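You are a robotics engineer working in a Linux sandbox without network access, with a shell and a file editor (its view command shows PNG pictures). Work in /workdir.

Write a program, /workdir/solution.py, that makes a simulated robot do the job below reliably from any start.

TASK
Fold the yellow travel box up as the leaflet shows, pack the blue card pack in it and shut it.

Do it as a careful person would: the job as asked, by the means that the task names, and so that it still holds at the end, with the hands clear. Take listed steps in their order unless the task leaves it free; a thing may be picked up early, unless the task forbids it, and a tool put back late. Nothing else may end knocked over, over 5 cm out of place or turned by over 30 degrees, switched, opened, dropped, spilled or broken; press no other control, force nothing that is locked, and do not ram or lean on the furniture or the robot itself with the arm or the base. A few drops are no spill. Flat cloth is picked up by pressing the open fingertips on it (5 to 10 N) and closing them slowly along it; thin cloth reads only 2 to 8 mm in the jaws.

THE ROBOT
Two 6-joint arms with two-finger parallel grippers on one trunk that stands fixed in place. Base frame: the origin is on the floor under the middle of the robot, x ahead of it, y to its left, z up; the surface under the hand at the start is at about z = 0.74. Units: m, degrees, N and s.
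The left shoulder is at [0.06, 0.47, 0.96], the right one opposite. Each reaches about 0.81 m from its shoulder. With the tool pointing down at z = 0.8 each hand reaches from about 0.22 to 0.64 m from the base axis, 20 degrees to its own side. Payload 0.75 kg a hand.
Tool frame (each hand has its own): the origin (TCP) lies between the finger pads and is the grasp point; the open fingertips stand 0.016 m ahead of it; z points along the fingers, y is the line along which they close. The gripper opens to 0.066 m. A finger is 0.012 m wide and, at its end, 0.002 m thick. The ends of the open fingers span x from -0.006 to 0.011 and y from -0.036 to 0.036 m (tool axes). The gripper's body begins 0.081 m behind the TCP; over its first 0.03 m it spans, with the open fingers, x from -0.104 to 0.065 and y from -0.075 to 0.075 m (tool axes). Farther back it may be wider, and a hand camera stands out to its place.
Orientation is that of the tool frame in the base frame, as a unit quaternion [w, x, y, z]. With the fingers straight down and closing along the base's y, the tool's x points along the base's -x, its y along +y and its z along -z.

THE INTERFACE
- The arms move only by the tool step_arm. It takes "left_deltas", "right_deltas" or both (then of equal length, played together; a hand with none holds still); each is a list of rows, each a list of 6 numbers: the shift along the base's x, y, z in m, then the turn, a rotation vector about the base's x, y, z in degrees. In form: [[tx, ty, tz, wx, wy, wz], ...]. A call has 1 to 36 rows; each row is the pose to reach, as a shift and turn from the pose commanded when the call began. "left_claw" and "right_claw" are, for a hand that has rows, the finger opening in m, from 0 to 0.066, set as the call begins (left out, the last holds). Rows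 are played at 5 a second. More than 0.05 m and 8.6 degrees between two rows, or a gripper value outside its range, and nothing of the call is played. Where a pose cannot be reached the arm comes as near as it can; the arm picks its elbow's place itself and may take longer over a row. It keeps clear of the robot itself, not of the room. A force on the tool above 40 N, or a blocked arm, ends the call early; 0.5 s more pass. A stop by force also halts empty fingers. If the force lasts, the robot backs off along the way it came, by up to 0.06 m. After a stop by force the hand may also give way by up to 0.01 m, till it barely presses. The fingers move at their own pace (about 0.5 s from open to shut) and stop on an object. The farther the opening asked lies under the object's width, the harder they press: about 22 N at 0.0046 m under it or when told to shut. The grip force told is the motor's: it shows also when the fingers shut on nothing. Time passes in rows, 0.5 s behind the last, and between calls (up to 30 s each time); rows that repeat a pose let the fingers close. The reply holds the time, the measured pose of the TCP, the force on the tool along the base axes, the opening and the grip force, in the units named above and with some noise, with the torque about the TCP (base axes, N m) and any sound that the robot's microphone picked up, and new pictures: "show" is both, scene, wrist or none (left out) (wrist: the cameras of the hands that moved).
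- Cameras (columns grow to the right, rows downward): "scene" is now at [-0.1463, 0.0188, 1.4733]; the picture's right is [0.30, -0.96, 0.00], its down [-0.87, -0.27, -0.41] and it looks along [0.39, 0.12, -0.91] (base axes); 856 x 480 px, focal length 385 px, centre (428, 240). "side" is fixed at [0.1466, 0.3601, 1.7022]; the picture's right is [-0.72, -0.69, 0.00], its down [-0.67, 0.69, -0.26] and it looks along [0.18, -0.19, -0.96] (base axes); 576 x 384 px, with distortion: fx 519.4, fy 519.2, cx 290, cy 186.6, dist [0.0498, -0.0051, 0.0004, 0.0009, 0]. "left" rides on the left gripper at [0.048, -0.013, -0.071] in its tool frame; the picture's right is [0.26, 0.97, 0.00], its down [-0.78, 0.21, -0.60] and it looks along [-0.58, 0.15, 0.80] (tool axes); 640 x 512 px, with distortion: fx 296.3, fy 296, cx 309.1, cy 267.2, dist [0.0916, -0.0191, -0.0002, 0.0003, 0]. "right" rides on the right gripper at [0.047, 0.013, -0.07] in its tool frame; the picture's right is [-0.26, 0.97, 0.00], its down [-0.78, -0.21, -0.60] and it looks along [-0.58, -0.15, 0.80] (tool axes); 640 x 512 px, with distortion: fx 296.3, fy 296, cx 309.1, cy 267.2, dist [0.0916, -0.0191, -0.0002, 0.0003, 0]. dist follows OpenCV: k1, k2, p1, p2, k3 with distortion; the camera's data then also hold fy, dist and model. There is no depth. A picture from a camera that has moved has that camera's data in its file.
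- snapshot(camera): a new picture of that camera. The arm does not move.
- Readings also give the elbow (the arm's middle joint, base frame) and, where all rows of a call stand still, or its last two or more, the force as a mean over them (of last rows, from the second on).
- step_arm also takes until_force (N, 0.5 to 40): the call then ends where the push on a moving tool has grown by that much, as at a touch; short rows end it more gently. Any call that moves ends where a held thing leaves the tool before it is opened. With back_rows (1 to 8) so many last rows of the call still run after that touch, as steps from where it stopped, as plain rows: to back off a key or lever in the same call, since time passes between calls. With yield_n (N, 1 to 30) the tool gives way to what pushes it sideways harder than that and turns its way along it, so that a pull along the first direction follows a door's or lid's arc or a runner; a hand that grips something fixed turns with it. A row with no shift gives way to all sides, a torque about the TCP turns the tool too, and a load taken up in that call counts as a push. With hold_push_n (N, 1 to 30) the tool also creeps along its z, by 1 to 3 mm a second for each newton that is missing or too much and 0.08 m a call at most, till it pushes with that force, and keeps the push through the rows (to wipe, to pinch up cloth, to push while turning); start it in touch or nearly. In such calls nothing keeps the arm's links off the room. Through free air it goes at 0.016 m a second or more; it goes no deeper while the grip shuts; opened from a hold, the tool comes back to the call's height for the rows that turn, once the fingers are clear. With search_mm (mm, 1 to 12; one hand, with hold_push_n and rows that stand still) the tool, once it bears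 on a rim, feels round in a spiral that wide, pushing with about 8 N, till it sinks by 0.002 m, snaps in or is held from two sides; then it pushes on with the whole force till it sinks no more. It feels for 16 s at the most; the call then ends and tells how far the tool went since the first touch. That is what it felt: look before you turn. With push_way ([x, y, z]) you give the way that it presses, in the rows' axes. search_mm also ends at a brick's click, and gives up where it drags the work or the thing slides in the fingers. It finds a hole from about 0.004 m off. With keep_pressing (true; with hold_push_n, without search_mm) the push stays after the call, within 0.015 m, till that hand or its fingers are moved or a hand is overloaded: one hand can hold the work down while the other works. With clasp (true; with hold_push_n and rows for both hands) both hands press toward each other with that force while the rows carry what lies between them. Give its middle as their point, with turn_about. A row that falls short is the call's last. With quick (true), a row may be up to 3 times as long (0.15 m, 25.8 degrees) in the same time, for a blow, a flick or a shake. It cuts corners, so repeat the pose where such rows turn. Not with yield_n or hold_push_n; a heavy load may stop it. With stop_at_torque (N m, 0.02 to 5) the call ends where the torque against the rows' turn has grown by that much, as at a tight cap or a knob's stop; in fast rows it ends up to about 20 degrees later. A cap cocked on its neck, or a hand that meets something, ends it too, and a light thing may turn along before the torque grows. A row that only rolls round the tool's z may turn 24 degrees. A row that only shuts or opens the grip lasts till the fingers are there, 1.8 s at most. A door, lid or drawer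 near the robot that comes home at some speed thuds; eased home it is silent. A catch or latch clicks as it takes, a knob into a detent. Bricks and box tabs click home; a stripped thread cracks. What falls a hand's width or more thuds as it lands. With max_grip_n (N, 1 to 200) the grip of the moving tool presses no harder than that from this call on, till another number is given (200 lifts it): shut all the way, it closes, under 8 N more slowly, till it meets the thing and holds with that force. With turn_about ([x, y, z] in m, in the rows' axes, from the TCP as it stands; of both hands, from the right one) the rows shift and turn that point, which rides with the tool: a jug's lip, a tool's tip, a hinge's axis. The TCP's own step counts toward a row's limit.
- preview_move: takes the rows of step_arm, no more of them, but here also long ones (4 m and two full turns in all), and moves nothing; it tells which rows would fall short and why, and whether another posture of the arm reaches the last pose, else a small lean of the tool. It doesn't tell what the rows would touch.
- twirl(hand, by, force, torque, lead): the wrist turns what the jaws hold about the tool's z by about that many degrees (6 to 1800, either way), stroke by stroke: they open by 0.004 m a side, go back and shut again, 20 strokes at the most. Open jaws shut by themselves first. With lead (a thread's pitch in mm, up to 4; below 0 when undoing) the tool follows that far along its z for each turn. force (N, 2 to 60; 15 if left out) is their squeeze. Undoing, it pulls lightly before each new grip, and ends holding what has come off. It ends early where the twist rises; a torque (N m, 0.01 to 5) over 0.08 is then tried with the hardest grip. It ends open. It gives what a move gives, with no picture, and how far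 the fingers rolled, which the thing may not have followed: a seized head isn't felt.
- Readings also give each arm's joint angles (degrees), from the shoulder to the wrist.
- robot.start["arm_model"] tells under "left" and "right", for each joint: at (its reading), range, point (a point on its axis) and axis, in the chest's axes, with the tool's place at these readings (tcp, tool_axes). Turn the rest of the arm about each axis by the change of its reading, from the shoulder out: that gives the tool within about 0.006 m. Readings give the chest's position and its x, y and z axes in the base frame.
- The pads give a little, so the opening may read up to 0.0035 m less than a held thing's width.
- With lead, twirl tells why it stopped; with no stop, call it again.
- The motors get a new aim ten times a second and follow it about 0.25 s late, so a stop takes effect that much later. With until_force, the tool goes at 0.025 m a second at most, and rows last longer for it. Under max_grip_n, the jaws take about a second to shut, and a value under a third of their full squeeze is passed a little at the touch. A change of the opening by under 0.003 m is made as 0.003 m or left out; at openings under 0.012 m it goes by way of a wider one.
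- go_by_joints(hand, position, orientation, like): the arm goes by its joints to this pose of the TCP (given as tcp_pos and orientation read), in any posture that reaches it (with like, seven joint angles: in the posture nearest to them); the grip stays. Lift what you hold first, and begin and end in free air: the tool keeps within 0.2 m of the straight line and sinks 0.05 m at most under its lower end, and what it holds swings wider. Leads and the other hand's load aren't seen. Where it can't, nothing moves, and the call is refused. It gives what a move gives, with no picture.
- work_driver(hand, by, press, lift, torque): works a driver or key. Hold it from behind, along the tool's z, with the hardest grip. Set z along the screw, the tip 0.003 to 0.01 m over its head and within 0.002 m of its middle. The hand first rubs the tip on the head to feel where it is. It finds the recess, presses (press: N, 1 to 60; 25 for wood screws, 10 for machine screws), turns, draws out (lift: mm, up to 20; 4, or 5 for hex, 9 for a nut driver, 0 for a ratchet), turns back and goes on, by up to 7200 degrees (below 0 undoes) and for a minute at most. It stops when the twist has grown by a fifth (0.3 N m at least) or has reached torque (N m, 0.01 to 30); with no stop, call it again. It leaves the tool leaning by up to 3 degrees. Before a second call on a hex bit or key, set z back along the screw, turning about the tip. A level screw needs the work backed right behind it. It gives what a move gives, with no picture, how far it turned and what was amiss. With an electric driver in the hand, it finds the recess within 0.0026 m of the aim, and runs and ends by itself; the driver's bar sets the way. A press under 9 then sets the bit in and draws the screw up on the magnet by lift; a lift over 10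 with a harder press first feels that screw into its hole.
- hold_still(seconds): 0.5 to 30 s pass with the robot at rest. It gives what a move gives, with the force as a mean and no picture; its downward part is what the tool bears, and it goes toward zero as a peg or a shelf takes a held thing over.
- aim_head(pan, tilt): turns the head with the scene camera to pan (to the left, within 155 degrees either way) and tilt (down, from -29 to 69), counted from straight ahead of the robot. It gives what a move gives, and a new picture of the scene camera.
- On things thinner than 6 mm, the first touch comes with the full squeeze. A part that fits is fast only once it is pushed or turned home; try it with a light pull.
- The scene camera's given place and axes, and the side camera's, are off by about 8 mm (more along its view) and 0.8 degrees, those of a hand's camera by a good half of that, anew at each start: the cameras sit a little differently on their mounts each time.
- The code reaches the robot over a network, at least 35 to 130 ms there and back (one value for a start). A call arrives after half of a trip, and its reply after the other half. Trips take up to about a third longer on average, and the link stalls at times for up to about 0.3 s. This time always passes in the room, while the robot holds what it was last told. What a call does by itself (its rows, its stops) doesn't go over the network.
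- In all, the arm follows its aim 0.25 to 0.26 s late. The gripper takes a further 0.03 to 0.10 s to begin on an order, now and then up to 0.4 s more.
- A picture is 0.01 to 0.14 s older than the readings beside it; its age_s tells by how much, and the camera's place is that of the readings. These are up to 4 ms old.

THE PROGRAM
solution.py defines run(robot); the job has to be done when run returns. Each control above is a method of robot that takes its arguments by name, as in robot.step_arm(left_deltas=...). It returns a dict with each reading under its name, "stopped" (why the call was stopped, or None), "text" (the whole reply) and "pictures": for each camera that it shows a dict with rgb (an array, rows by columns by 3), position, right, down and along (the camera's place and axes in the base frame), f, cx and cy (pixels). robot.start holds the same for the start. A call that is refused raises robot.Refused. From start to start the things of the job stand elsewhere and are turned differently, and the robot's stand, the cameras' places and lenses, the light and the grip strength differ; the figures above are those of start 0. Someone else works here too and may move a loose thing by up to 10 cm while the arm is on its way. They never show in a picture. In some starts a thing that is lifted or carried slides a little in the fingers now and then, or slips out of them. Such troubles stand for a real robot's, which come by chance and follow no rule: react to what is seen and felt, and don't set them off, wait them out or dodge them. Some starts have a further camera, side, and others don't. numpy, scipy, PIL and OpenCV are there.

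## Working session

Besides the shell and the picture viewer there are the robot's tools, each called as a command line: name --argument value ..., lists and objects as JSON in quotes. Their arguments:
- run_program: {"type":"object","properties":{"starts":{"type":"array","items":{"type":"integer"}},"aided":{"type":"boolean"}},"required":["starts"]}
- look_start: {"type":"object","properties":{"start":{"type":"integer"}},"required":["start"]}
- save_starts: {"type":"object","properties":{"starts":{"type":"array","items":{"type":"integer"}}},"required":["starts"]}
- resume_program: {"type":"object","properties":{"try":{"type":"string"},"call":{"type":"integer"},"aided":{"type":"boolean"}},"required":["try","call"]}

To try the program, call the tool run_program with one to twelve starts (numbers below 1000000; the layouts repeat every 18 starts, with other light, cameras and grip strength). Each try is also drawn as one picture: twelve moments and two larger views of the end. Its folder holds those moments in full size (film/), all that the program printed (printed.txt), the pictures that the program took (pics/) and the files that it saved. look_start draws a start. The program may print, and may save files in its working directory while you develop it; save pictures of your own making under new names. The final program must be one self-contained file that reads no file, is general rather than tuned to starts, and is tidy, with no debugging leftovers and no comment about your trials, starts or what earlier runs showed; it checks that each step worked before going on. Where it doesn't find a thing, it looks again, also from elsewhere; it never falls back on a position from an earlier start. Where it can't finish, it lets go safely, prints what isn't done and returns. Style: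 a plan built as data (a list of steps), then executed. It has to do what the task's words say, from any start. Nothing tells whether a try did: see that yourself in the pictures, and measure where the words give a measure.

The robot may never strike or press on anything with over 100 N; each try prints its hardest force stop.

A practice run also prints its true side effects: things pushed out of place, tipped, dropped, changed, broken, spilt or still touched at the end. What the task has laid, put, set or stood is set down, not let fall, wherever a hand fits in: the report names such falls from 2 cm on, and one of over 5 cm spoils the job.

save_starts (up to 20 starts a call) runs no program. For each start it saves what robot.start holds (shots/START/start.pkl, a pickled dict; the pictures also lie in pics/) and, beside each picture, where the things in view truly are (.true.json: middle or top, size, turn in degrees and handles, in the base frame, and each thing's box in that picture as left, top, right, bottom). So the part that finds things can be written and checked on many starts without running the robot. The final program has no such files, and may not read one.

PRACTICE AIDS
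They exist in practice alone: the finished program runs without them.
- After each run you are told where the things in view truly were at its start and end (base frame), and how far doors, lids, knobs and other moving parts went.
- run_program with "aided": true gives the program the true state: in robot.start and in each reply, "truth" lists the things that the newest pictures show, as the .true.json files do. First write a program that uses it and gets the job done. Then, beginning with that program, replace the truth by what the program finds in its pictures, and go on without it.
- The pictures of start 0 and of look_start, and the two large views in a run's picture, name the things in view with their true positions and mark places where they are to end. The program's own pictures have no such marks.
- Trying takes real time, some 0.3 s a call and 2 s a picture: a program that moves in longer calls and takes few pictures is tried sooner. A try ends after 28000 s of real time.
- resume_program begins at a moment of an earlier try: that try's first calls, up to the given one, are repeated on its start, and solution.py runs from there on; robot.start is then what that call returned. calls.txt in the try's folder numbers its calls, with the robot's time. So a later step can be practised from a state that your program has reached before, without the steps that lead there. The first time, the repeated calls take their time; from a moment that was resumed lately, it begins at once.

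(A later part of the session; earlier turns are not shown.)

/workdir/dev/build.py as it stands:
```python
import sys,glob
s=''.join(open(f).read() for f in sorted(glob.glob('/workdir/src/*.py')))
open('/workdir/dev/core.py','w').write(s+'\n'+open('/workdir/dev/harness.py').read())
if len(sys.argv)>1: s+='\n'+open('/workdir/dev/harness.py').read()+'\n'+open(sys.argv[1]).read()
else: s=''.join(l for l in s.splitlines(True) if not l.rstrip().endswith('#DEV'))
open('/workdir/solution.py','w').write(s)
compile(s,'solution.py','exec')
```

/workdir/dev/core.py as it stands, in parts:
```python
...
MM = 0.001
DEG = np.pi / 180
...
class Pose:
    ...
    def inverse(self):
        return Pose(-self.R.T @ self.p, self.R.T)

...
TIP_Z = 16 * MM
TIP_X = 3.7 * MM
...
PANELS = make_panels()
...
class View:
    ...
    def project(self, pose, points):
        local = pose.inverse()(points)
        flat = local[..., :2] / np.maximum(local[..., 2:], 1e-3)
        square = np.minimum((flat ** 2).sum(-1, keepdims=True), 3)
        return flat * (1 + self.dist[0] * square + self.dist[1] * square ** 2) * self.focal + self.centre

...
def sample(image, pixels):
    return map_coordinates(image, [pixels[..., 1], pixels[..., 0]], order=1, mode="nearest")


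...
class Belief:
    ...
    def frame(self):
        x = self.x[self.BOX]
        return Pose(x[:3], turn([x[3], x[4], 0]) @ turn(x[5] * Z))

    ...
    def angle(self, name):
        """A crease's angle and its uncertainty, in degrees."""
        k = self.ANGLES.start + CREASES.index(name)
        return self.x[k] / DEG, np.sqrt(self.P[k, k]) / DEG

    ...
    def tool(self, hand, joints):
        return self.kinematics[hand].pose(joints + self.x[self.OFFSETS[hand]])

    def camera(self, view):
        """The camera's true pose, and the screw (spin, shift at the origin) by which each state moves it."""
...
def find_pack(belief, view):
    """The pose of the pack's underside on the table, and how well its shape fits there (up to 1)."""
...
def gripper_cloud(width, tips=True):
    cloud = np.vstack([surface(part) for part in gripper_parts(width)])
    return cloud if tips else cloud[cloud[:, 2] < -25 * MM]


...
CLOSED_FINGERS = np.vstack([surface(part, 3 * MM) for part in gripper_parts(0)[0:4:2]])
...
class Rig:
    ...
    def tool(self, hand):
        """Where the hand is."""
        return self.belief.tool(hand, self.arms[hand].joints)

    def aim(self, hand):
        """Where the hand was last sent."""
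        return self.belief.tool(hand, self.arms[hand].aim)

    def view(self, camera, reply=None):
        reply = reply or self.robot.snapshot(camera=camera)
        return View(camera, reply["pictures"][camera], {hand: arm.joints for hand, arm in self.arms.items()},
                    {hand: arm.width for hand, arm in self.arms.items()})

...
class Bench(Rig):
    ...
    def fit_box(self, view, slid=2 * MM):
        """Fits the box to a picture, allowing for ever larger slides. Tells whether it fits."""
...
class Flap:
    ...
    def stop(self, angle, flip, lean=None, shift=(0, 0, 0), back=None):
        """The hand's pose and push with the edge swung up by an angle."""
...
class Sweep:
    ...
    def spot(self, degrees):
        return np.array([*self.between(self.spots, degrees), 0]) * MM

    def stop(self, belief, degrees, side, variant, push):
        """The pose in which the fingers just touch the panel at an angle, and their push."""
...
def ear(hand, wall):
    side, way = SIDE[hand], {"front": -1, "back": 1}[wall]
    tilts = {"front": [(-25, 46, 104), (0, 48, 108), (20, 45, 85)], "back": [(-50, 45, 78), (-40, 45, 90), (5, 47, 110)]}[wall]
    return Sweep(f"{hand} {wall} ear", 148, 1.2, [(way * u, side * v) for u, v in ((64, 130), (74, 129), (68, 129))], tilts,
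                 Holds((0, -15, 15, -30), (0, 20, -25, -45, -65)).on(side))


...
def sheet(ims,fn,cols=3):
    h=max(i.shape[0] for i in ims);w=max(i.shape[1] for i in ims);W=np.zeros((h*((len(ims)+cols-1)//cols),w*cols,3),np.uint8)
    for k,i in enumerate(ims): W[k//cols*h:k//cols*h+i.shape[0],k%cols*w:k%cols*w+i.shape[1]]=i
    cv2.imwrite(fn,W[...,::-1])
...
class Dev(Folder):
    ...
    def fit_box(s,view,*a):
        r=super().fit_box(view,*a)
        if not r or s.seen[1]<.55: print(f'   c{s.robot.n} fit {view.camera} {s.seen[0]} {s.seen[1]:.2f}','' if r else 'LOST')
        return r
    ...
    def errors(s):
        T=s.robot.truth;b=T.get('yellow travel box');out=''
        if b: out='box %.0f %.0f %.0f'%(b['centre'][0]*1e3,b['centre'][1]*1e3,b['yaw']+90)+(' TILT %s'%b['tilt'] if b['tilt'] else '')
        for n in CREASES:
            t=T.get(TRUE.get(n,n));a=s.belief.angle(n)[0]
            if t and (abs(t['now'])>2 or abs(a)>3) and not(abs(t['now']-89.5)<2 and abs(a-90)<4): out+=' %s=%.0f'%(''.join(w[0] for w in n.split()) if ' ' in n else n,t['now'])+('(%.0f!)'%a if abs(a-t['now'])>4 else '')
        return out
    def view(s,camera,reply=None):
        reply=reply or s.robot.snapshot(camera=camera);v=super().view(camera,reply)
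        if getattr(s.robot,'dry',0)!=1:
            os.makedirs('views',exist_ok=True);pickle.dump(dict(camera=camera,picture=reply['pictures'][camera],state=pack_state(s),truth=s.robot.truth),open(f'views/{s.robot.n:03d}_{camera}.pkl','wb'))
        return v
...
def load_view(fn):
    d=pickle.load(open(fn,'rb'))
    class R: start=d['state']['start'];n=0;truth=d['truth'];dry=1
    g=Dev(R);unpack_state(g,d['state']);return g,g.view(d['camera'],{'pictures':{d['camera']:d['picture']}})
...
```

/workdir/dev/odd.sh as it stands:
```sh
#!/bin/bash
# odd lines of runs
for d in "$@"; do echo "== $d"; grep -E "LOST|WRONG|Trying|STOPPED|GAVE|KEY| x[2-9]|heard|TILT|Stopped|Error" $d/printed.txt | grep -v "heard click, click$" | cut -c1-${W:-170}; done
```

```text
truly, at the start (base frame, m): yellow travel box middle [0.233, 0.184, 0.741], turned -96.0 degrees; blue card pack middle [0.325, -0.046, 0.752], turned -80.0 degrees; yellow travel box inside top [0.237, 0.183, 0.742], turned -96.0 degrees; yellow travel box right back ear middle [0.298, 0.063, 0.741], turned to 0.0 degrees (shut 90.0, open 0.0); yellow travel box right wall top middle [0.217, 0.044, 0.741], turned to 0.0 degrees (shut 90.0, open 0.0); yellow travel box right inner wall middle [0.215, 0.019, 0.741], turned to 0.0 degrees (shut 90.0, open 0.0); yellow travel box right outer wall middle [0.22, 0.07, 0.741], turned to 0.0 degrees (shut 90.0, open 0.0); yellow travel box right lid wing middle [0.381, 0.067, 0.741], turned to 0.0 degrees (shut 90.0, open 0.0); yellow travel box back wall middle [0.312, 0.175, 0.741], turned to -0.0 degrees (shut 90.0, open 0.0); yellow travel box lid middle [0.39, 0.167, 0.741], turned to -0.0 degrees (shut 90.0, open 0.0); yellow travel box left back ear middle [0.323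, 0.287, 0.741], turned to 0.0 degrees (shut 90.0, open 0.0); yellow travel box front wall middle [0.154, 0.192, 0.741], turned to 0.0 degrees (shut 90.0, open 0.0); yellow travel box left inner wall middle [0.251, 0.349, 0.741], turned to 0.0 degrees (shut 90.0, open 0.0); yellow travel box left lid wing middle [0.403, 0.265, 0.741], turned to 0.0 degrees (shut 90.0, open 0.0); yellow travel box left wall top middle [0.248, 0.323, 0.741], turned to 0.0 degrees (shut 90.0, open 0.0); yellow travel box tuck flap middle [0.464, 0.158, 0.741], turned to -0.0 degrees (shut 90.0, open 0.0)
truly, at the end (base frame, m): yellow travel box middle [0.361, 0.012, 0.741], turned -86.0 degrees; blue card pack middle [0.357, 0.014, 0.754], turned -86.0 degrees; yellow travel box inside top [0.365, 0.013, 0.742], turned -86.0 degrees; yellow travel box left wall top middle [0.355, 0.101, 0.788], turned to 87.5 degrees (shut 90.0, open 0.0); yellow travel box left outer wall middle [0.355, 0.103, 0.765], turned to 89.4 degrees (shut 90.0, open 0.0); yellow travel box left front ear middle [0.323, 0.099, 0.763], turned to 89.5 degrees (shut 90.0, open 0.0); yellow travel box left inner wall middle [0.355, 0.098, 0.765], turned to 91.6 degrees (shut 90.0, open 0.0); yellow travel box left lid wing middle [0.354, 0.094, 0.769], turned to 91.8 degrees (shut 90.0, open 0.0); yellow travel box left back ear middle [0.386, 0.103, 0.762], turned to 89.5 degrees (shut 90.0, open 0.0); yellow travel box right wall top middle [0.367, -0.076, 0.788], turned to 88.4 degrees (shut 90.0, open 0.0); yellow travel box right outer wall middle [0.367, -0.078, 0.765], turned to 89.4 degrees (shut 90.0, open 0.0); yellow travel box right inner wall middle [0.367, -0.073, 0.765], turned to 90.8 degrees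 (shut 90.0, open 0.0); yellow travel box right lid wing middle [0.365, -0.07, 0.769], turned to 88.7 degrees (shut 90.0, open 0.0); yellow travel box right back ear middle [0.398, -0.074, 0.762], turned to 89.5 degrees (shut 90.0, open 0.0); yellow travel box lid middle [0.361, 0.012, 0.786], turned to 90.9 degrees (shut 90.0, open 0.0); yellow travel box front wall middle [0.305, 0.009, 0.764], turned to 89.3 degrees (shut 90.0, open 0.0)
truly, parts that move: yellow travel box right back ear turns from 90 (shut) to 0 (open) degrees: 0 at the start, -23.9 to 153.3 on the way, 89.5 at the end; yellow travel box right wall top turns from 90 (shut) to 0 (open) degrees: 0 at the start, -0.2 to 102 on the way, 88.4 at the end; yellow travel box right inner wall turns from 90 (shut) to 0 (open) degrees: 0 at the start, 0 to 105.3 on the way, 90.8 at the end; yellow travel box right outer wall turns from 90 (shut) to 0 (open) degrees: 0 at the start, -0.2 to 90.6 on the way, 89.4 at the end; yellow travel box right lid wing turns from 90 (shut) to 0 (open) degrees: 0 at the start, -0.3 to 150.3 on the way, 88.7 at the end; yellow travel box back wall turns from 90 (shut) to 0 (open) degrees: -0 at the start, -0 to 119.8 on the way, 91.3 at the end; yellow travel box lid turns from 90 (shut) to 0 (open) degrees: -0 at the start, -43.9 to 90.9 on the way, 90.9 at the end; yellow travel box left back ear turns from 90 (shut) to 0 (open) degrees: 0 at the start, -23.9 to 155.9 on the way, 89.5 at the end
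rue 92 (calls 3 right lead 19)
#14 c214 fold the right back ear  x1: box 403 32 -1 front=82 back=84 lid=6 lfe=93 lbe=93 rfe=93 rbe=92
   c235 front: exp 88 got 90 true 90 (calls 0 left lead 19)
#15 c223 set the front wall uprig x1: box 406 31 -3 back=84 lid=6 lfe=93 lbe=93 lw=19 rfe=93 rbe=92
   c251 lid: exp -13 got -12 true -10 (calls 1 scene lead 83)
#16 c235 lean the lid back x1: box 405 31 -2 lid=-10 lfe=93 lbe=93 lw=15(20!) rfe=93 rbe=92
   c272 right outer: exp 36 got 35 true 33 (calls 0 right lead 91)
#17 c251 raise the right outer wa x1: box 405 35 -1 back=87 lid=-9 lfe=93 lbe=93 rfe=93 ro=33
   c292 heard click, click
#18 c272 fold the right inner wal x1: box 403 36 -1 back=87 lid=-9 lfe=93 lbe=93 lw=15(20!) ri=92
   c297 fit left 24 0.47 
   c308 lid: exp -25 got -24 true -24 (calls 0 right lead 26)
#22 c295 lean the lid back x1: box 402 36 -1 lid=-24 lfe=93 lbe=93 ri=92
   c328 left outer: exp 36 got 35 true 33 (calls 0 left lead 107)
#23 c308 raise the left outer wal x1: box 402 35 -2 lfe=93 lbe=93 lo=33 lw=15 ri=92
   c350 heard click, click
#24 c328 fold the left inner wall x1: box 402 33 -1 lid=-22 li=92 ri=92
   c364 pack right False [394.  37.] [0.397, 0.035, 0.754]
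#27 c353 put the pack in the box x1: box 402 33 -1 lid=-22 li=92 ri=92
#28 c364 draw the box nearer x1: box 366 28 0 lid=-22 li=92 lw=15
   c385 tuck: exp 48 got 44 true -99 (calls 0 right lead 9)
#29 c372 crease the tuck flap x1: box 366 28 0 lid=-22 li=92
   c398 right wing: exp 45 got 45 true 45 (calls 0 right lead 19)
#30 c385 bend the right wing in x1: box 365 29 0 lid=-23 li=92 lw=15 rw=45
   c402 fit right 7 0.35 
   c413 left wing: exp 45 got 50 true 45 (calls 0 left lead 13)
#31 c398 bend the left wing in x1: box 364 30 0 lid=-22 li=92 lw=45(50!) rw=45
   c415 fit right 14 0.45 
   c429 left wing: exp 86 got 93 true 92 (calls 3 left lead 12)
#32 c413 crease the left wing x1: box 362 13 2 lid=-22 tuck=47 lt=88 li=92 lw=92
   c445 right wing: exp 86 got 87 true 86 (calls 1 scene lead 16)
#33 c429 crease the right wing x1: box 362 14 2 lid=-21 lt=88 li=92 lw=92 rw=86
   c456 lid: exp 28 got 30 true 32 (calls 0 right lead 130)
#34 c445 lower the lid with the w x1: box 367 13 3 lid=32 tuck=44 lt=88 lw=92 rw=86
   c475 lid: exp 90 got 86 true 91 (calls 3 right lead 2)
#35 c456 tuck the flap in and shu x1: box 361 12 4 lid=91(86!) tuck=89 lt=88 li=92 lw=92
END box [0.361, 0.012, 0.741] 4 t0 front=89 lbe=90 lfe=90 li=92 lo=89 lt=88 lw=92 lid=91 rbe=90 ri=91 ro=89 rt=88 rw=89
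```

```bash
cd /workdir; dev/odd.sh runs/087_start*; grep -h "^#5\|^#4" runs/087_start*/printed.txt runs/080_start*/printed.txt; ls runs/087_start36/views | tail -22 | tr '\n' ' '; cat src/35_things.py
```

```text
== runs/087_start36
#2 c14 square the blank up x2: box 270 66 -2
Trying to put the pack in the box: the pack is not to be seen.
Trying to put the pack in the box: the pack is not to be seen.
Trying to put the pack in the box: the pack is not to be seen.
Trying to put the pack in the box: the pack is not to be seen.
GAVE UP the robot could not put the pack in the box
== runs/087_start38
   c60 fit left 23 0.15 LOST
#5 c47 raise the back wall x4: box 346 67 2 lw=51
GAVE UP the robot could not raise the back wall
== runs/087_start39
   c22 fit left 10 0.10 LOST
#2 c14 square the blank up x2: box 330 71 2
   c121 STOPPED stopped in row 4 (left hand): the force on the tool passed its limit at 40 N (the readings are from after the 
Trying to fold the left front ear in: a move was cut short: stopped in row 4 (left hand): the force on the tool passed its limit at 40 N (the readings are from after the 
#11 c113 fold the left front ear  x2: box 408 44 -4 front=78 lid=6 lfe=92 lbe=-10 lw=19 rfe=-9 rbe=-10
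== runs/087_start40
Trying to slide the box out: the left hand cannot reach [0.39 0.19 0.82].
   c175 lid: exp -13 got -18 true -8 (calls 1 scene lead 76) WRONG
Trying to bend the left wing in: the left hand has no room to work.
Trying to bend the left wing in: the left hand has no room to work.
Trying to bend the left wing in: the left hand has no room to work.
Trying to bend the left wing in: the left hand has no room to work.
#31 c307 bend the left wing in x4: box 357 29 -3 lid=-7 tuck=46 lw=14 rw=44
GAVE UP the robot could not bend the left wing in
== runs/087_start42
Trying to bend the left wing in: the left hand has no clear way.
Trying to bend the left wing in: the left hand has no room to work.
Trying to bend the left wing in: the left hand has no room to work.
Trying to bend the left wing in: the left hand has no room to work.
#31 c294 bend the left wing in x4: box 359 31 0 lid=-9 tuck=47 li=92 lw=16 rt=87 rw=45
GAVE UP the robot could not bend the left wing in
== runs/087_start43
   c17 fit left 42 0.36 LOST
#2 c14 square the blank up x2: box 320 64 -1
#9 c100 crease the front wall x2: box 404 31 -2 back=58 lfe=-13 rfe=-13
   c150 fit left 12 0.29 LOST
   c165 STOPPED stopped in row 4 (left hand): the force on the tool passed its limit at 40 N (the readings are from after the 
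Trying to fold the left front ear in: a move was cut short: stopped in row 4 (left hand): the force on the tool passed its limit at 40 N (the readings are from after the 
   c180 left front ear: exp -12 got -3 true -13 (calls 4 left lead 16) WRONG
#11 c157 fold the left front ear  x2: box 403 32 -1 front=80 lid=6 lfe=93 lbe=-11 lw=19 rfe=-13 rbe=-11
#4 c36 tip a wing up as a handl x1: box 270 66 -2 lw=26
#5 c53 raise the back wall x1: box 271 65 -3 back=45 lw=26
#4 c30 tip a wing up as a handl x1: box 345 68 3 lw=25
#5 c47 raise the back wall x4: box 346 67 2 lw=51
#4 c37 tip a wing up as a handl x1: box 333 76 0 lw=27(22!)
#5 c61 raise the back wall x1: box 336 81 0 back=51 lw=27(23!)
#4 c30 tip a wing up as a handl x1: box 338 69 -4 lw=26
#5 c47 raise the back wall x1: box 341 71 -5 back=51 lw=26
#4 c30 tip a wing up as a handl x1: box 332 66 3 lw=25
#5 c47 raise the back wall x1: box 333 66 2 back=52 lw=26
#4 c37 tip a wing up as a handl x1: box 322 66 -1 lw=24
#5 c61 raise the back wall x1: box 321 63 -3 back=52 lw=25
#4 c30 tip a wing up as a handl x1: box 339 79 -1 lw=20
#5 c53 raise the back wall x1: box 340 80 -1 back=51 lw=20
#4 c30 tip a wing up as a handl x1: box 259 70 -3 lw=16
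#5 c46 raise the back wall x2: box 260 65 -3 back=44 lw=17
#4 c30 tip a wing up as a handl x1: box 337 56 -1 lw=17
#5 c53 raise the back wall x1: box 339 59 -1 back=51 lw=17
259_right.pkl 263_left.pkl 270_left.pkl 275_left.pkl 278_right.pkl 282_left.pkl 303_right.pkl 304_right.pkl 308_right.pkl 311_right.pkl 313_scene.pkl 314_scene.pkl 315_scene.pkl 316_scene.pkl 317_scene.pkl 318_scene.pkl 319_scene.pkl 320_scene.pkl 321_scene.pkl 322_scene.pkl 323_scene.pkl 324_scene.pkl 

PACK = block((-37, 37), (-27, 27), (0, 24))


def blue_patches(view):
    """The pixels of the largest blue patches, by ever stricter measures of blue."""
    for least in (0.03, 0.16, 0.3):
        blue = cv2.morphologyEx(np.uint8((view.blue > least) & (view.bright > 25)), cv2.MORPH_OPEN, np.ones((3, 3)))
        _, labels, stats, _ = cv2.connectedComponentsWithStats(blue)
        for k in 1 + np.argsort(-stats[1:, cv2.CC_STAT_AREA])[:8]:
            if np.percentile(view.blue[labels == k], 90) > 0.2:
                yield np.argwhere(labels == k)[:, ::-1]


def find_pack(belief, view):
    """The pose of the pack's underside on the table, and how well its shape fits there (up to 1)."""
    camera = belief.camera(view)[0]
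    best = (0, None)
    for patch in blue_patches(view):
        middle = patch.mean(0)
        ray = view.rays(camera, middle)
        place = camera.p + ray * (TABLE_Z + 0.02 - camera.p[2]) / min(ray[2], -0.1)
        size = 0.07 * view.focal[0] / np.linalg.norm(place - camera.p)
        if not 0.15 < len(patch) / size ** 2 < 2 or not 0.1 < place[0] < 0.8 or abs(place[1]) > 0.6:
            continue
        zoom = 60 / size
        pixels = middle + np.stack(np.meshgrid(*[np.arange(-80, 80) / zoom] * 2), -1)
        tone = sample(view.blue, pixels)
        evidence = np.clip((tone - np.median(tone) - 0.2) / 0.1, -1, 1)
        _, labels = cv2.connectedComponents(np.uint8(evidence > 0))
        cells = np.argwhere(labels == 1 + np.bincount(labels.ravel(), minlength=2)[1:].argmax())
        if len(cells) < 500:
            continue
        cv2.fillConvexPoly(evidence, cv2.convexHull(np.int32(cells[:, ::-1])), 1)
        evidence *= belief.in_sight(view, pixels)
        outside = np.maximum(evidence, 0).sum()

        def misfit(x):
            corners = view.project(camera, Pose([*x[:2], TABLE_Z], turn(x[2] * 20 * Z))(PACK))
            outline = cv2.convexHull(np.int32(16 * (corners - pixels[0, 0]) * zoom))
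            shape = cv2.fillConvexPoly(np.zeros((160, 160), np.uint8), outline, 255, cv2.LINE_AA, 4)
            return -(shape * evidence).sum() / 255 / max(outside, 0.7 * shape.sum() / 255)

        for yaw in np.arange(-60, 91, 30) * DEG:
            first = np.array([*place[:2], yaw / 20])
            fit = minimize(misfit, first, method="Nelder-Mead", options={
                "initial_simplex": first + np.vstack([np.zeros(3), 6 * MM * np.eye(3)]), "xatol": 1e-4})
            if -fit.fun > best[0]:
                best = (-fit.fun, Pose([*fit.x[:2], TABLE_Z], turn(np.arctan(np.tan(fit.x[2] * 20)) * Z)))
    return best


def find_leaflet(belief, view):
    """Points along the foot of the white leaflet that stands beyond the blank."""
    pixels, grid, seen = table_map(view, belief.camera(view)[0], TABLE_Z, 4 * MM)
    blue, bright, yellow = (sample(image, pixels) for image in (view.blue, view.bright, view.yellow))
    table = seen & (yellow < 0.3) & (np.linalg.norm(grid - belief.frame()([0.1, 0, 0]), axis=-1) < 0.2)
    tone, light = np.median(blue[table]), np.median(bright[table])
    white = seen & (np.abs(blue - tone - 0.25) < 0.14) & (bright > 0.85 * light)
    white &= grid[..., 0] > belief.frame().p[0] + 0.15
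    count, labels = cv2.connectedComponents(cv2.morphologyEx(np.uint8(white), cv2.MORPH_OPEN, np.ones((2, 2))))
    white &= (np.bincount(labels.ravel()) > 150)[labels] & (labels > 0)
    columns = np.flatnonzero(white.any(0))
    return grid[white.argmax(0)[columns], columns]
```

```bash
cd /workdir; cat dev/vw.py; F=1 S=.75 python3 dev/vw.py /tmp/a.png 3 087_start36:308 087_start36:311 087_start36:313; ls runs/087_start38/views | tr '\n' ' '; F=1 S=.75 python3 dev/vw.py /tmp/b.png 3 087_start38:047 087_start38:053 087_start38:057 087_start38:060
```

```text
"""vw.py out.png cols viewfiles... : belief overlay (as before the fit; F=1 after)"""
import sys;sys.path.insert(0,'/workdir/dev')
from core import *
ims=[]
for fn in sys.argv[3:]:
    fn=glob.glob('/workdir/runs/'+fn.replace(':','/views/')+'*')[0]
    g,v=load_view(fn)
    if os.environ.get('T'): g.truths()
    if os.environ.get('F'): g.fit_box(v)
    im=overlay(g.belief,v) if not os.environ.get('RAW') else (255*(v.rgb/255.)**.7).astype(np.uint8)
    if v.camera=='scene':
        c=v.project(v.stated,g.belief.frame()([0.02,0,.05])).astype(int);x0=np.clip(c[0]-120,0,im.shape[1]-240);y0=np.clip(c[1]-96,0,im.shape[0]-192);im=cv2.resize(im[y0:y0+192,x0:x0+240],(640,512),interpolation=cv2.INTER_CUBIC)
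    else: im=im[::-1,::-1].copy()
    s=float(os.environ.get('S',1));im=cv2.resize(im,None,fx=s,fy=s,interpolation=cv2.INTER_AREA)
    cv2.putText(im,fn.split('/')[3][4:]+' '+os.path.basename(fn)[:-4],(5,16),0,.5,(255,255,255),1);ims.append(im)
    print(os.path.basename(fn),g.errors(),'seen',getattr(g,'seen',None))
sheet(ims,sys.argv[1],int(sys.argv[2]))
308_right.pkl box 376 29 -1 lid=-22 li=92 lw=15 rt=88 ri=92 seen (np.int64(63), np.float64(0.6774193548387096))
311_right.pkl box 376 29 -1 lid=-22 li=92 rt=88 ri=92 seen (np.int64(204), np.float64(0.8259109311740891))
313_scene.pkl box 376 29 -1 li=92 lw=15 rt=88 ri=92 seen (np.int64(290), np.float64(0.8630952380952381))
003_scene.pkl 004_left.pkl 006_right.pkl 008_scene.pkl 009_scene.pkl 010_right.pkl 014_right.pkl 017_left.pkl 019_right.pkl 022_left.pkl 022_right.pkl 024_left.pkl 025_left.pkl 026_left.pkl 028_right.pkl 029_right.pkl 030_right.pkl 032_right.pkl 035_left.pkl 042_left.pkl 047_left.pkl 049_right.pkl 052_left.pkl 060_left.pkl 061_left.pkl 069_left.pkl 070_left.pkl 078_left.pkl 079_left.pkl 087_left.pkl 047_left.pkl box 345 68 3 lw=25 seen (np.int64(70), np.float64(0.7142857142857143))Traceback (most recent call last):
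  File "/workdir/dev/vw.py", line 6, in <module>
    fn=glob.glob('/workdir/runs/'+fn.replace(':','/views/')+'*')[0]
       ~~~~~~~~~~~~~~~~~~~~~~~~~~~~~~~~~~~~~~~~~~~~~~~~~~~~~~~~~^^^
IndexError: list index out of range
```

View /tmp/a.png

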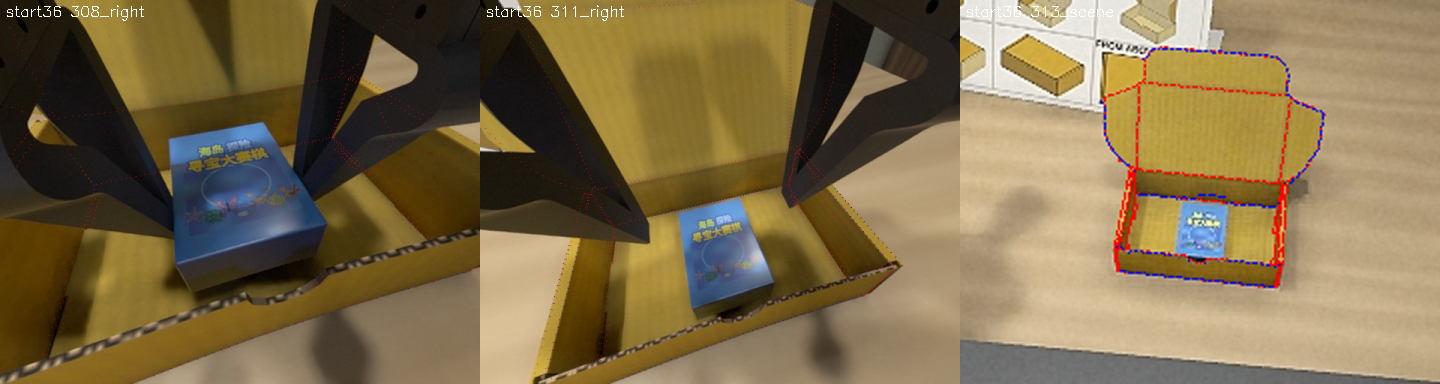

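```bash
cd /workdir; F=1 S=.75 python3 dev/vw.py /tmp/b.png 3 087_start38:052 087_start38:060 087_start40:052; sed -n 47,62p runs/087_start38/calls.txt | cut -c1-200
```

```text
052_left.pkl box 346 71 3 lw=25 seen (np.int64(107), np.float64(0.8629032258064516))
   c0 fit left 23 0.15 LOST
060_left.pkl box 346 67 2 back=0(59!) lw=42(26!) seen (np.int64(23), np.float64(0.14556962025316456))
052_left.pkl box 341 72 -4 lw=26 seen (np.int64(119), np.float64(0.8380281690140845))
47 136.6 s step_arm
48 139.9 s step_arm
49 143.8 s step_arm
50 145.6 s step_arm
51 147.0 s step_arm
52 148.2 s step_arm
53 149.5 s step_arm
54 151.3 s step_arm
55 154.3 s step_arm
56 159.3 s step_arm
57 160.5 s step_arm
58 181.1 s hold_still
59 184.1 s step_arm
60 185.6 s step_arm
61 188.7 s step_arm
62 190.0 s step_arm
```

View /tmp/b.png

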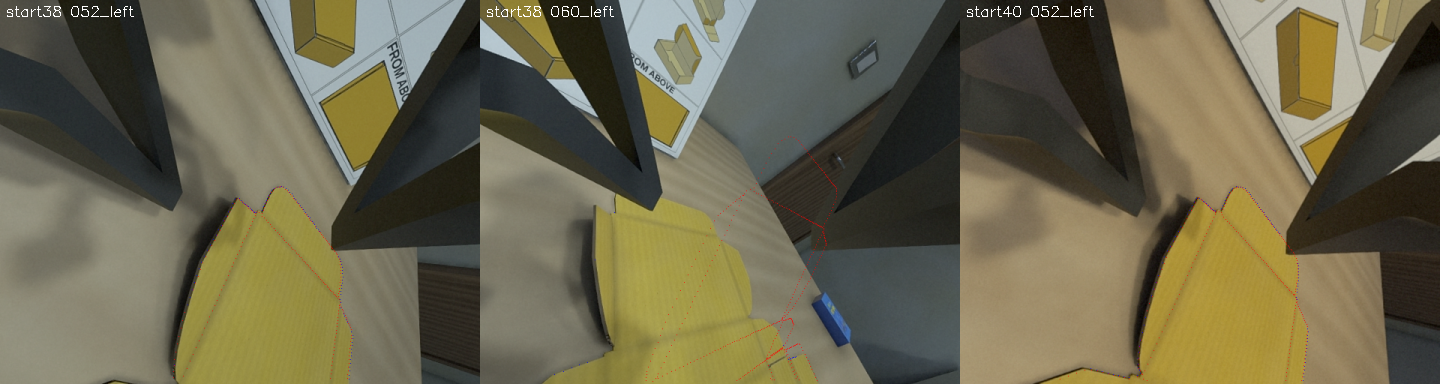

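```bash
cd /workdir; grep -n "self.blue\|self.yellow\|self.bright" src/30_vision.py | head; grep -n "def in_sight" -A14 src/30_vision.py; cat > /tmp/p.py <<'E'
import sys;sys.path.insert(0,'/workdir/dev')
from core import *
ims=[]
for fn in ['087_start36/views/311_right','087_start36/views/313_scene','087_start36/views/304_right']:
    g,v=load_view('/workdir/runs/'+fn+'.pkl');g.fit_box(v)
    s,p=find_pack(g.belief,v);print(fn,s,p.p if p else None)
    t=g.robot.truth['blue card pack']['centre'];px=v.project(g.belief.camera(v)[0],np.array(t)+[0,0,.012]);print(px,sample(v.blue,px[None]+np.array([[0,0],[10,0],[0,15],[40,0],[80,0]])).round(2))
    im=cv2.applyColorMap(np.uint8(np.clip((v.blue+1)*127,0,255)),cv2.COLORMAP_JET)[...,::-1]
    ims.append(cv2.resize(im[::-1,::-1].copy() if v.camera!='scene' else im[100:356,270:590].copy(),(480,384)))
sheet(ims,'/tmp/a.png',3)
E
python3 /tmp/p.py
```

```text
18:        self.bright = smooth.max(-1)
20:        self.yellow = (green - blue) / (green + blue + 10)
21:        self.blue = (blue - red) / (blue + red + 10)
212:    def in_sight(self, view, pixels):
213-        """Which pixels lie in the picture and not on the robot."""
214-        if view.robot is None:
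215-            camera = self.camera(view)[0]
216-            cells = np.moveaxis(np.mgrid[0:view.rgb.shape[0]:4, 0:view.rgb.shape[1]:4][::-1], 0, -1) + 1.5
217-            view.robot = blocked(self.robot_hulls(view), camera.p, view.rays(camera, cells)).astype(np.float32)
218-        return view.inside(pixels) & (sample(view.robot, (pixels - 1.5) / 4) < 0.3)
219-
220-    def rims(self, view, camera, poses, panels=NAMES):
221-        """The rim points of some panels that ought to show as edges: their panels, places, pixels,
222-        outward normals in the picture, pixels moved per metre, and whether no card lies behind them."""
223-        keep = np.flatnonzero(np.isin(BLANK.panel, [NAMES.index(name) for name in panels]))
224-        own, hinged = BLANK.panel[keep], BLANK.hinged[keep]
225-        axes, origins = np.array([poses[name].R for name in NAMES]), np.array([poses[name].p for name in NAMES])
226-        points = np.einsum("nij,nj->ni", axes[own], BLANK.point[keep]) + origins[own]
087_start36/views/311_right 0.5017988085746765 [0.38 0.03 0.74]
[311.47 182.61] [ 0.33  0.37  0.1   0.43 -0.53]
087_start36/views/313_scene 0.2651018798351288 [0.38 0.03 0.74]
[439.43 244.09] [ 0.43  0.28 -0.43 -0.43 -0.23]
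   c0 fit right 0 0.00 
087_start36/views/304_right 0.9670508503913879 [ 0.43 -0.29  0.74]
[315.84 189.77] [ 0.38  0.44  0.46  0.49 -0.24]
```

View /tmp/a.png

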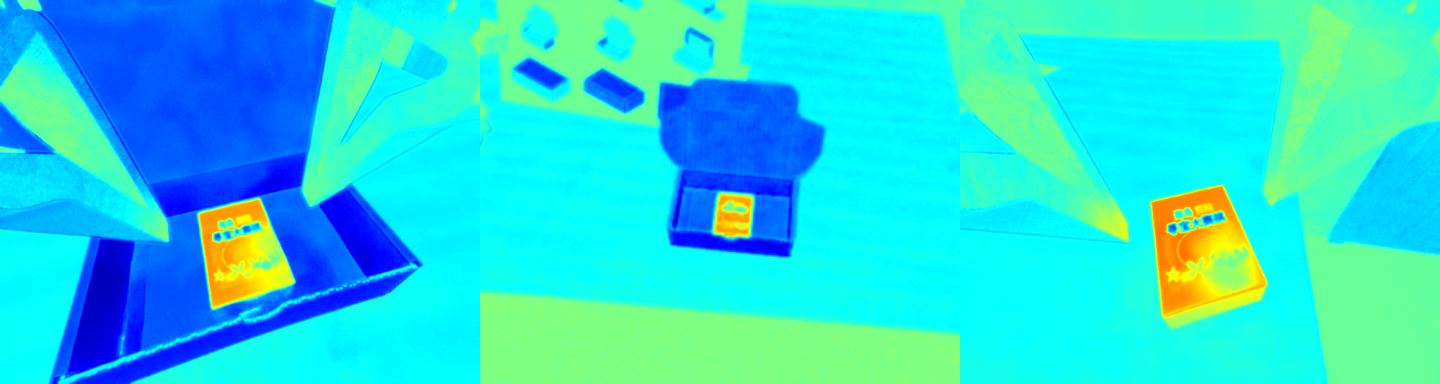

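```bash
cd /workdir; python3 - <<'E'
import sys
sys.path.insert(0,'/workdir/dev');from sub import *
sub('src/35_things.py',"""        evidence = np.clip((tone - np.median(tone) - 0.2) / 0.1, -1, 1)
""","""        ground = max(np.median(tone), np.percentile(sample(view.blue, patch), 75) - 0.7)
        evidence = np.clip((tone - ground - 0.2) / 0.1, -1, 1)
""")
E
python3 dev/build.py; cat > dev/packs.py <<'E'
import sys;sys.path.insert(0,'/workdir/dev')
from core import *
from multiprocessing import Pool
def f(fn):
    d=pickle.load(open(fn,'rb'));t=d['truth'].get('blue card pack')
    if not t or t['centre'][2]>.76: return
    g,v=load_view(fn);c=np.array(t['centre'])
    px=v.project(g.belief.camera(v)[0],c)
    if v.camera!='scene':
        if v.camera=='left' or np.linalg.norm(g.tool('right').p-c)>.13 or np.linalg.norm(g.tool('right').p-c)<.04 or g.arms['right'].width<.06: return
    elif g.packed: return
    s,p=find_pack(g.belief,v)
    return fn[14:],c[2]>.753,v.camera,s,np.linalg.norm(p.p[:2]-c[:2])*1e3 if p else -1
fs=sorted(sum((glob.glob(d+'/views/*.pkl') for d in sys.argv[1:]),[]))
R=[r for r in Pool(6).map(f,[os.path.abspath(x) for x in fs]) if r]
for inside in (0,1):
    for cam in ('right','scene'):
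        r=sorted([x for x in R if x[1]==inside and x[2]==cam],key=lambda x:x[3])
        print('inside',inside,cam,len(r),'median %.2f'%np.median([x[3] for x in r]),'maxerr %.0f'%max([x[4] for x in r if x[3]>.5]+[0]))
        for x in r[:6]: print('    ',x[0],'%.2f %.0f'%x[3:])
E
nproc; timeout 560 python3 dev/packs.py runs/080_start* runs/087_start*
```

```text
2
inside 0 right 34 median 0.97 maxerr 9
     080_start5/views/329_right.pkl 0.91 3
     087_start39/views/010_right.pkl 0.92 7
     087_start43/views/356_right.pkl 0.92 7
     080_start5/views/330_right.pkl 0.93 9
     087_start43/views/357_right.pkl 0.93 2
     087_start36/views/010_right.pkl 0.96 8
inside 0 scene 85 median 0.95 maxerr 20
     080_start1/views/118_scene.pkl 0.00 -1
     080_start1/views/125_scene.pkl 0.00 -1
     080_start1/views/140_scene.pkl 0.00 -1
     080_start5/views/155_scene.pkl 0.00 -1
     080_start5/views/161_scene.pkl 0.00 -1
     080_start5/views/168_scene.pkl 0.00 -1
inside 1 right 15 median 0.94 maxerr 54
     080_start9/views/398_right.pkl 0.37 128
     080_start1/views/401_right.pkl 0.41 132
     087_start43/views/472_right.pkl 0.91 40
     087_start39/views/434_right.pkl 0.91 41
     080_start1/views/398_right.pkl 0.93 42
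     087_start36/views/311_right.pkl 0.93 12
inside 1 scene 12 median 0.85 maxerr 18
     087_start36/views/322_scene.pkl 0.85 17
     087_start36/views/316_scene.pkl 0.85 16
     087_start36/views/319_scene.pkl 0.85 16
     087_start36/views/313_scene.pkl 0.85 18
     087_start36/views/314_scene.pkl 0.85 18
     087_start36/views/323_scene.pkl 0.85 17
```

```bash
cd /workdir; grep -A3 "c121 STOPPED" runs/087_start39/printed.txt | cut -c1-400; grep -B12 "c165 STOPPED" runs/087_start43/printed.txt | cut -c1-160; ls runs/087_start39/views | sed -n 38,48p | tr '\n' ' '; cat src/40_motion.py | sed -n 60,201p
```

```text
   c121 STOPPED stopped in row 4 (left hand): the force on the tool passed its limit at 40 N (the readings are from after the 
Trying to fold the left front ear in: a move was cut short: stopped in row 4 (left hand): the force on the tool passed its limit at 40 N (the readings are from after the stop); the commanded pose is now the measured one.
   c133 fit left 0 0.00 
   c133 fit left 0 0.00 
#6 c74 slide the box out x1: box 374 33 -1 back=48(53!) lw=25
   c92 back: exp 67 got 68 true 67 (calls 0 left lead 56)
#7 c82 raise the back wall clea x1: box 378 37 -1 back=67 lw=25
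#8 c92 slide the box farther ou x1: box 401 31 -1 back=64 lw=25
   c114 fit left 153 0.52 
   c118 fit left 151 0.45 
   c119 front: exp 91 got 3 true 0 (calls 1 scene lead 40)
   c137 front: exp 91 got 88 true 89 (calls 0 left lead 25)
#9 c100 crease the front wall x2: box 404 31 -2 back=58 lfe=-13 rfe=-13
   c150 fit left 12 0.29 LOST
   c157 back: exp 90 got 91 true 91 (calls 1 scene lead 199)
#10 c137 crease the back wall x1: box 403 36 -1 front=79 lid=7 lbe=-11 lw=19(14!) rfe=-13 rbe=-11
   c165 STOPPED stopped in row 4 (left hand): the force on the tool passed its limit at 40 N (the readings are from after the 
096_left.pkl 100_left.pkl 103_right.pkl 108_left.pkl 113_left.pkl 116_right.pkl 120_left.pkl 132_scene.pkl 133_left.pkl 134_scene.pkl 136_left.pkl     """For legs that take so many seconds: each row's leg, and how far along it the row lies."""
    times = np.r_[0, np.cumsum(np.maximum(spans, 1e-3))]
    marks = np.interp(np.linspace(0, times[-1], int(np.ceil(5 * times[-1])) + 1)[1:], times, range(len(times)))
    legs = np.minimum(marks.astype(int), len(spans) - 1)
    return list(zip(legs, marks - legs))


class Rig:
    """The robot, moved in true places of the base frame."""

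    def __init__(self, robot):
        self.robot, self.carrying, self.clicks = robot, False, 0
        self.arms = {hand: Arm(robot.start, hand) for hand in HANDS}
        self.belief = Belief({hand: arm.kinematics for hand, arm in self.arms.items()})

    def take(self, reply):
        for arm in self.arms.values():
            arm.read(reply)
        self.reply = reply
        self.clicks += str(reply.get("heard")).count("click")

    def tool(self, hand):
        """Where the hand is."""
        return self.belief.tool(hand, self.arms[hand].joints)

    def aim(self, hand):
        """Where the hand was last sent."""
        return self.belief.tool(hand, self.arms[hand].aim)

    def view(self, camera, reply=None):
        reply = reply or self.robot.snapshot(camera=camera)
        return View(camera, reply["pictures"][camera], {hand: arm.joints for hand, arm in self.arms.items()},
                    {hand: arm.width for hand, arm in self.arms.items()})

    def jump(self, hand, pose, **options):
        """Goes by the joints to a pose as read, after which the commanded pose is known exactly."""
        arm = self.arms[hand]
        *xyz, w = Rotation.from_matrix(pose.R).as_quat()
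        self.take(self.robot.go_by_joints(hand=hand, position=pose.p.tolist(), orientation=[float(v) for v in (w, *xyz)], **options))
        arm.rest()
        arm.command, arm.adrift = pose, False

    def joints(self, hand):
        """The true angles that the joints were last sent to."""
        return self.arms[hand].aim + self.belief.x[Belief.OFFSETS[hand]]

    def move(self, paths, speed=0.1, spin=30, **options):
        """Takes each hand, in step, through its list of poses, each with the force to push there if any."""
        count = max(len(path) for path in paths.values())
        legs, pushes = {}, {}
        for hand, path in paths.items():
            stops = [(self.aim(hand), self.arms[hand].push), *path, *[path[-1]] * (count - len(path))]
            legs[hand] = [stop[0] if isinstance(stop, tuple) else stop for stop in stops]
            pushes[hand] = np.array([stop[1] if isinstance(stop, tuple) else np.zeros(3) for stop in stops], float)
        spans = [[max(*(legs[hand][k].gap(legs[hand][k + 1]) / np.array([speed, spin * DEG])),
                      np.linalg.norm(pushes[hand][k + 1] - pushes[hand][k]) / 12) for k in range(count)]
                 for hand in paths]
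        rows = {hand: [] for hand in paths}
        for hand, leg in legs.items():
            q = self.joints(hand)
            for k, share in row_marks(np.max(spans, 0)):
                q, miss = self.arms[hand].kinematics.solve(leg[k].toward(leg[k + 1], share), q)
                if miss > 4 * MM:
                    raise Failed(f"the {hand} hand cannot reach {leg[k + 1].p.round(3)}")
                rows[hand].append((q, pushes[hand][k] + share * (pushes[hand][k + 1] - pushes[hand][k])))
        self.follow(rows, **options)

    def swing(self, hand, route, **options):
        """Takes a free hand through closely spaced joint angles."""
        poses = [self.arms[hand].kinematics.pose(q) for q in route]
        spans = [max(*(a.gap(b) / np.array([0.18, 36 * DEG])), np.abs(step).max() / (45 * DEG))
                 for a, b, step in zip(poses, poses[1:], np.diff(route, axis=0))]
        rows = [(route[k] + share * (route[k + 1] - route[k]), np.zeros(3)) for k, share in row_marks(spans)]
        self.follow({hand: rows}, **options)

    def follow(self, rows, grip=None, pause=0, **options):
        """Plays rows of joint angles and pushes. Where only a flap has slipped from the fingers, it goes on."""
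        commands = {}
        for hand, path in rows.items():
            path = [(q - self.belief.x[Belief.OFFSETS[hand]], push) for q, push in path + path[-1:] * pause]
            commands[hand] = self.arms[hand].commands(path)
        options |= {hand + "_claw": float(width) for hand, width in (grip or {}).items()}
        while any(commands.values()):
            commands = in_short_rows({hand: [self.arms[hand].command] + poses for hand, poses in commands.items()})
            left, before = len(next(iter(commands.values()))), {hand: arm.command for hand, arm in self.arms.items()}
            call = {name: value for name, value in options.items() if name != "show" or left <= 36}
            for hand, poses in commands.items():
                call[hand + "_deltas"] = [[*(pose.p - before[hand].p).tolist(), *(rotvec(pose.R @ before[hand].R.T) / DEG).tolist()]
                                          for pose in poses[:36]]
                self.arms[hand].command = poses[:36][-1]
            self.take(self.robot.step_arm(**call))
            trouble, done = self.reply["stopped"] or next((key for key in self.reply if "out of reach" in key), None), 36
            if trouble:
                for arm in self.arms.values():
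                    arm.halted()
                if self.carrying or "left the tool" not in trouble:
                    self.give_up_moving()
                    raise Failed(f"a move was cut short: {trouble}")
                done = max(0, int(re.search(r"\d+", trouble).group()) - 2)
                commands = {hand: commands.get(hand, [before[hand]] * left) for hand in HANDS}
            commands = {hand: poses[done:] for hand, poses in commands.items()}

    def give_up_moving(self):
        for arm in self.arms.values():
            arm.rest()


def in_short_rows(commands):
    """Each hand's poses after its first, with more put between those that lie too far apart for one row."""
    steps = np.array([[a.gap(b) for a, b in zip(poses, poses[1:])] for poses in commands.values()])
    parts = (steps / [0.048, 8.3 * DEG]).max(axis=(0, 2)).astype(int) + 1
    return {hand: [a.toward(b, (k + 1) / count) for a, b, count in zip(poses, poses[1:], parts) for k in range(count)]
            for hand, poses in commands.items()}


def hand_at(point, R, finger=0, width=0):
    """The tool's pose that puts a fingertip (finger +1 or -1; 0: between both) at a point."""
    return Pose(np.asarray(point) - R @ [TIP_X, finger * width / 2, TIP_Z], R)


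def pointing(along, closing):
    """The tool's axes for fingers that point one way and close along another."""
    along = unit(along)
    across = unit(np.cross(closing, along))
    return np.array([across, np.cross(along, across), along]).T


def attitude(heading, lean=0, toward=0):
    """Fingers down, turned by `heading`; then the wrist leans by `lean` toward the bearing `toward` (degrees)."""
    return turn(lean * DEG * np.array([-np.sin(toward * DEG), np.cos(toward * DEG), 0])) @ turn(heading * DEG * Z) @ POINT_DOWN


def raised(pose, height):
    return Pose(pose.p + height * Z, pose.R)


def drawn_back(pose, length):
    return Pose(pose.p - length * pose.R[:, 2], pose.R)


def other(hand):
    return HANDS[1 - HANDS.index(hand)]
```

```bash
cd /workdir; cat > /tmp/p.py <<'E'
import sys;sys.path.insert(0,'/workdir/dev')
from core import *
for fn in ['087_start39/views/120_left','087_start43/views/164_left']+sys.argv[1:]:
    f=glob.glob('/workdir/runs/'+fn+'*')
    if not f: print('no',fn);continue
    g,v=load_view(f[0]);g.fit_box(v);print(fn,g.errors())
    sw=ear('left','front');now=g.belief.angle(sw.crease)[0];name=sw.crease
    margin = 10 * MM / np.linalg.norm(np.cross(PANELS[name].axis, sw.spot(0) - PANELS[name].pivot)) / DEG
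    print('now',now,'margin',margin,'front',g.belief.angle('front'))
    Rn=g.aim('left').R
    best=min(product((0, -20, 20), (0, -6, 6), (0, -12, 12, 24)),key=lambda va:np.linalg.norm(sw.stop(g.belief,now-margin,1,va,0)[0].R-Rn));print(best)
    for a in (now-margin,now,20,50,100,148):
        p=g.belief.frame().inverse()@sw.stop(g.belief,a,1,best,0)[0]
        print('  %.0f'%a,(p([TIP_X,0,TIP_Z])*1e3).round(1),'lowest finger %.1f'%(p(CLOSED_FINGERS)[:,2].min()*1e3),'body %.1f'%(p(gripper_cloud(0,False))[:,2].min()*1e3))
E
ls runs/087_start43/views | sed -n 52,62p | tr '\n' ' '; python3 /tmp/p.py; cat src/38_room.py;  F=1 S=.75 python3 dev/vw.py /tmp/b.png 3 087_start39:120 087_start43:164 087_start43:114
```

```text
133_left.pkl 137_left.pkl 141_left.pkl 142_right.pkl 145_left.pkl 145_right.pkl 147_right.pkl 150_left.pkl 151_scene.pkl 156_left.pkl 157_scene.pkl 087_start39/views/120_left box 408 49 -4 front=76 lid=7 lfe=-9(-14!) lbe=-10 rfe=-9 rbe=-10
now -13.778990695481586 margin 13.77302392141402 front (np.float64(75.94235709870897), np.float64(1.736721877641859))
(0, 0, 0)
  -28 [-95.  115.4  -1.5] lowest finger -3.9 body 6.7
  -14 [-81.3 125.3   1.9] lowest finger -0.4 body 10.1
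  20 [-51.6 129.8  12.1] lowest finger 10.1 body 17.3
  50 [-31.8 117.9  21.3] lowest finger 19.7 body 22.9
  100 [-20.7  83.7  25.2] lowest finger 25.0 body 28.4
  148 [-33.9  56.6  17.9] lowest finger 16.4 body 21.2
087_start43/views/164_left box 404 37 -1 front=79 lid=6 lfe=-13 lbe=-11 rfe=-13 rbe=-11
now -12.264772021380779 margin 13.77302392141402 front (np.float64(76.85396394115578), np.float64(1.2998028299902389))
(0, 0, 0)
  -26 [-93.7 116.7  -0.6] lowest finger -2.9 body 7.6
  -12 [-79.9 126.    2.6] lowest finger 0.3 body 10.8
  20 [-51.1 129.7  12.1] lowest finger 10.1 body 17.3
  50 [-31.4 117.9  20.9] lowest finger 19.3 body 22.5
  100 [-20.3  83.7  24.7] lowest finger 24.5 body 27.9
  148 [-33.6  56.7  17.6] lowest finger 16.0 body 20.8


# ---------------------------------------------------------------- keeping clear
# Bodies are clouds of points on their surfaces.

SPACING = 9 * MM
AMPLE = 25 * MM


def surface(corners, spacing=SPACING):
    """Points all over a convex body."""
    points = []
    for a, b, c in corners[ConvexHull(corners).simplices]:
        count = int(np.linalg.norm([b - a, c - a, c - b], axis=1).max() / (0.7 * spacing)) + 1
        i, j = np.triu_indices(count + 1)
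        points.append(a + (np.outer(j - i, b - a) + np.outer(i, c - a)) / count)
    points = np.vstack(points)
    return np.vstack([corners, points[np.unique(np.round(points / spacing), axis=0, return_index=True)[1]]])


@lru_cache
def gripper_cloud(width, tips=True):
    cloud = np.vstack([surface(part) for part in gripper_parts(width)])
    return cloud if tips else cloud[cloud[:, 2] < -25 * MM]


def arm_cloud(kinematics, q, width, tips=True):
    """The hand and the forearm."""
    tool, axes, points = kinematics.forward(q)
    along = unit(points[4] - points[3])
    ring = np.array([turn(k * 30 * DEG * along) @ axes[4] for k in range(12)]) * 36 * MM
    forearm = points[4] + np.arange(-0.25, 0.04, 0.014)[:, None, None] * along + ring
    return np.vstack([tool(gripper_cloud(round(width, 2), tips)), forearm.reshape(-1, 3)])


PANEL_CLOUDS = {name: surface(np.vstack([np.c_[panel.outline, np.full(len(panel.outline), height)]
                                         for height in (-CARD / 2, CARD / 2)]), 5 * MM) for name, panel in PANELS.items()}
CLOSED_FINGERS = np.vstack([surface(part, 3 * MM) for part in gripper_parts(0)[0:4:2]])
ROBOT_PLATE = surface(block((130, 182), (-450, 450), (802, 840)))


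def box_cloud(frame, angles, but=()):
    """Those parts of the box that stand off the table."""
    cloud = np.vstack([pose(PANEL_CLOUDS[name]) for name, pose in fold(frame, angles).items() if name not in but])
    return cloud[cloud[:, 2] > frame.p[2] + 8 * MM]


class Room:
    """Things to keep clear of, the table included. The other arm gets a wider berth."""

    def __init__(self, *clouds, arm=()):
        self.trees = [(cKDTree(np.vstack(each)), berth) for each, berth in ((clouds, 0), (arm, 7 * MM)) if len(each)]

    def clearance(self, cloud):
        return min(AMPLE, cloud[:, 2].min() - TABLE_Z + 5 * MM,
                   *(tree.query(cloud, distance_upper_bound=AMPLE + berth)[0].min() - berth for tree, berth in self.trees))
120_left.pkl box 408 49 -4 front=76 lid=7 lfe=-9(-14!) lbe=-10 rfe=-9 rbe=-10 seen (np.int64(63), np.float64(0.6237623762376238))
164_left.pkl box 404 37 -1 front=79 lid=6 lfe=-13 lbe=-11 rfe=-13 rbe=-11 seen (np.int64(139), np.float64(0.8742138364779874))
   c0 fit left 153 0.52 
114_left.pkl box 402 32 -1 front=0(126!) back=58 seen (np.int64(153), np.float64(0.5168918918918919))
```

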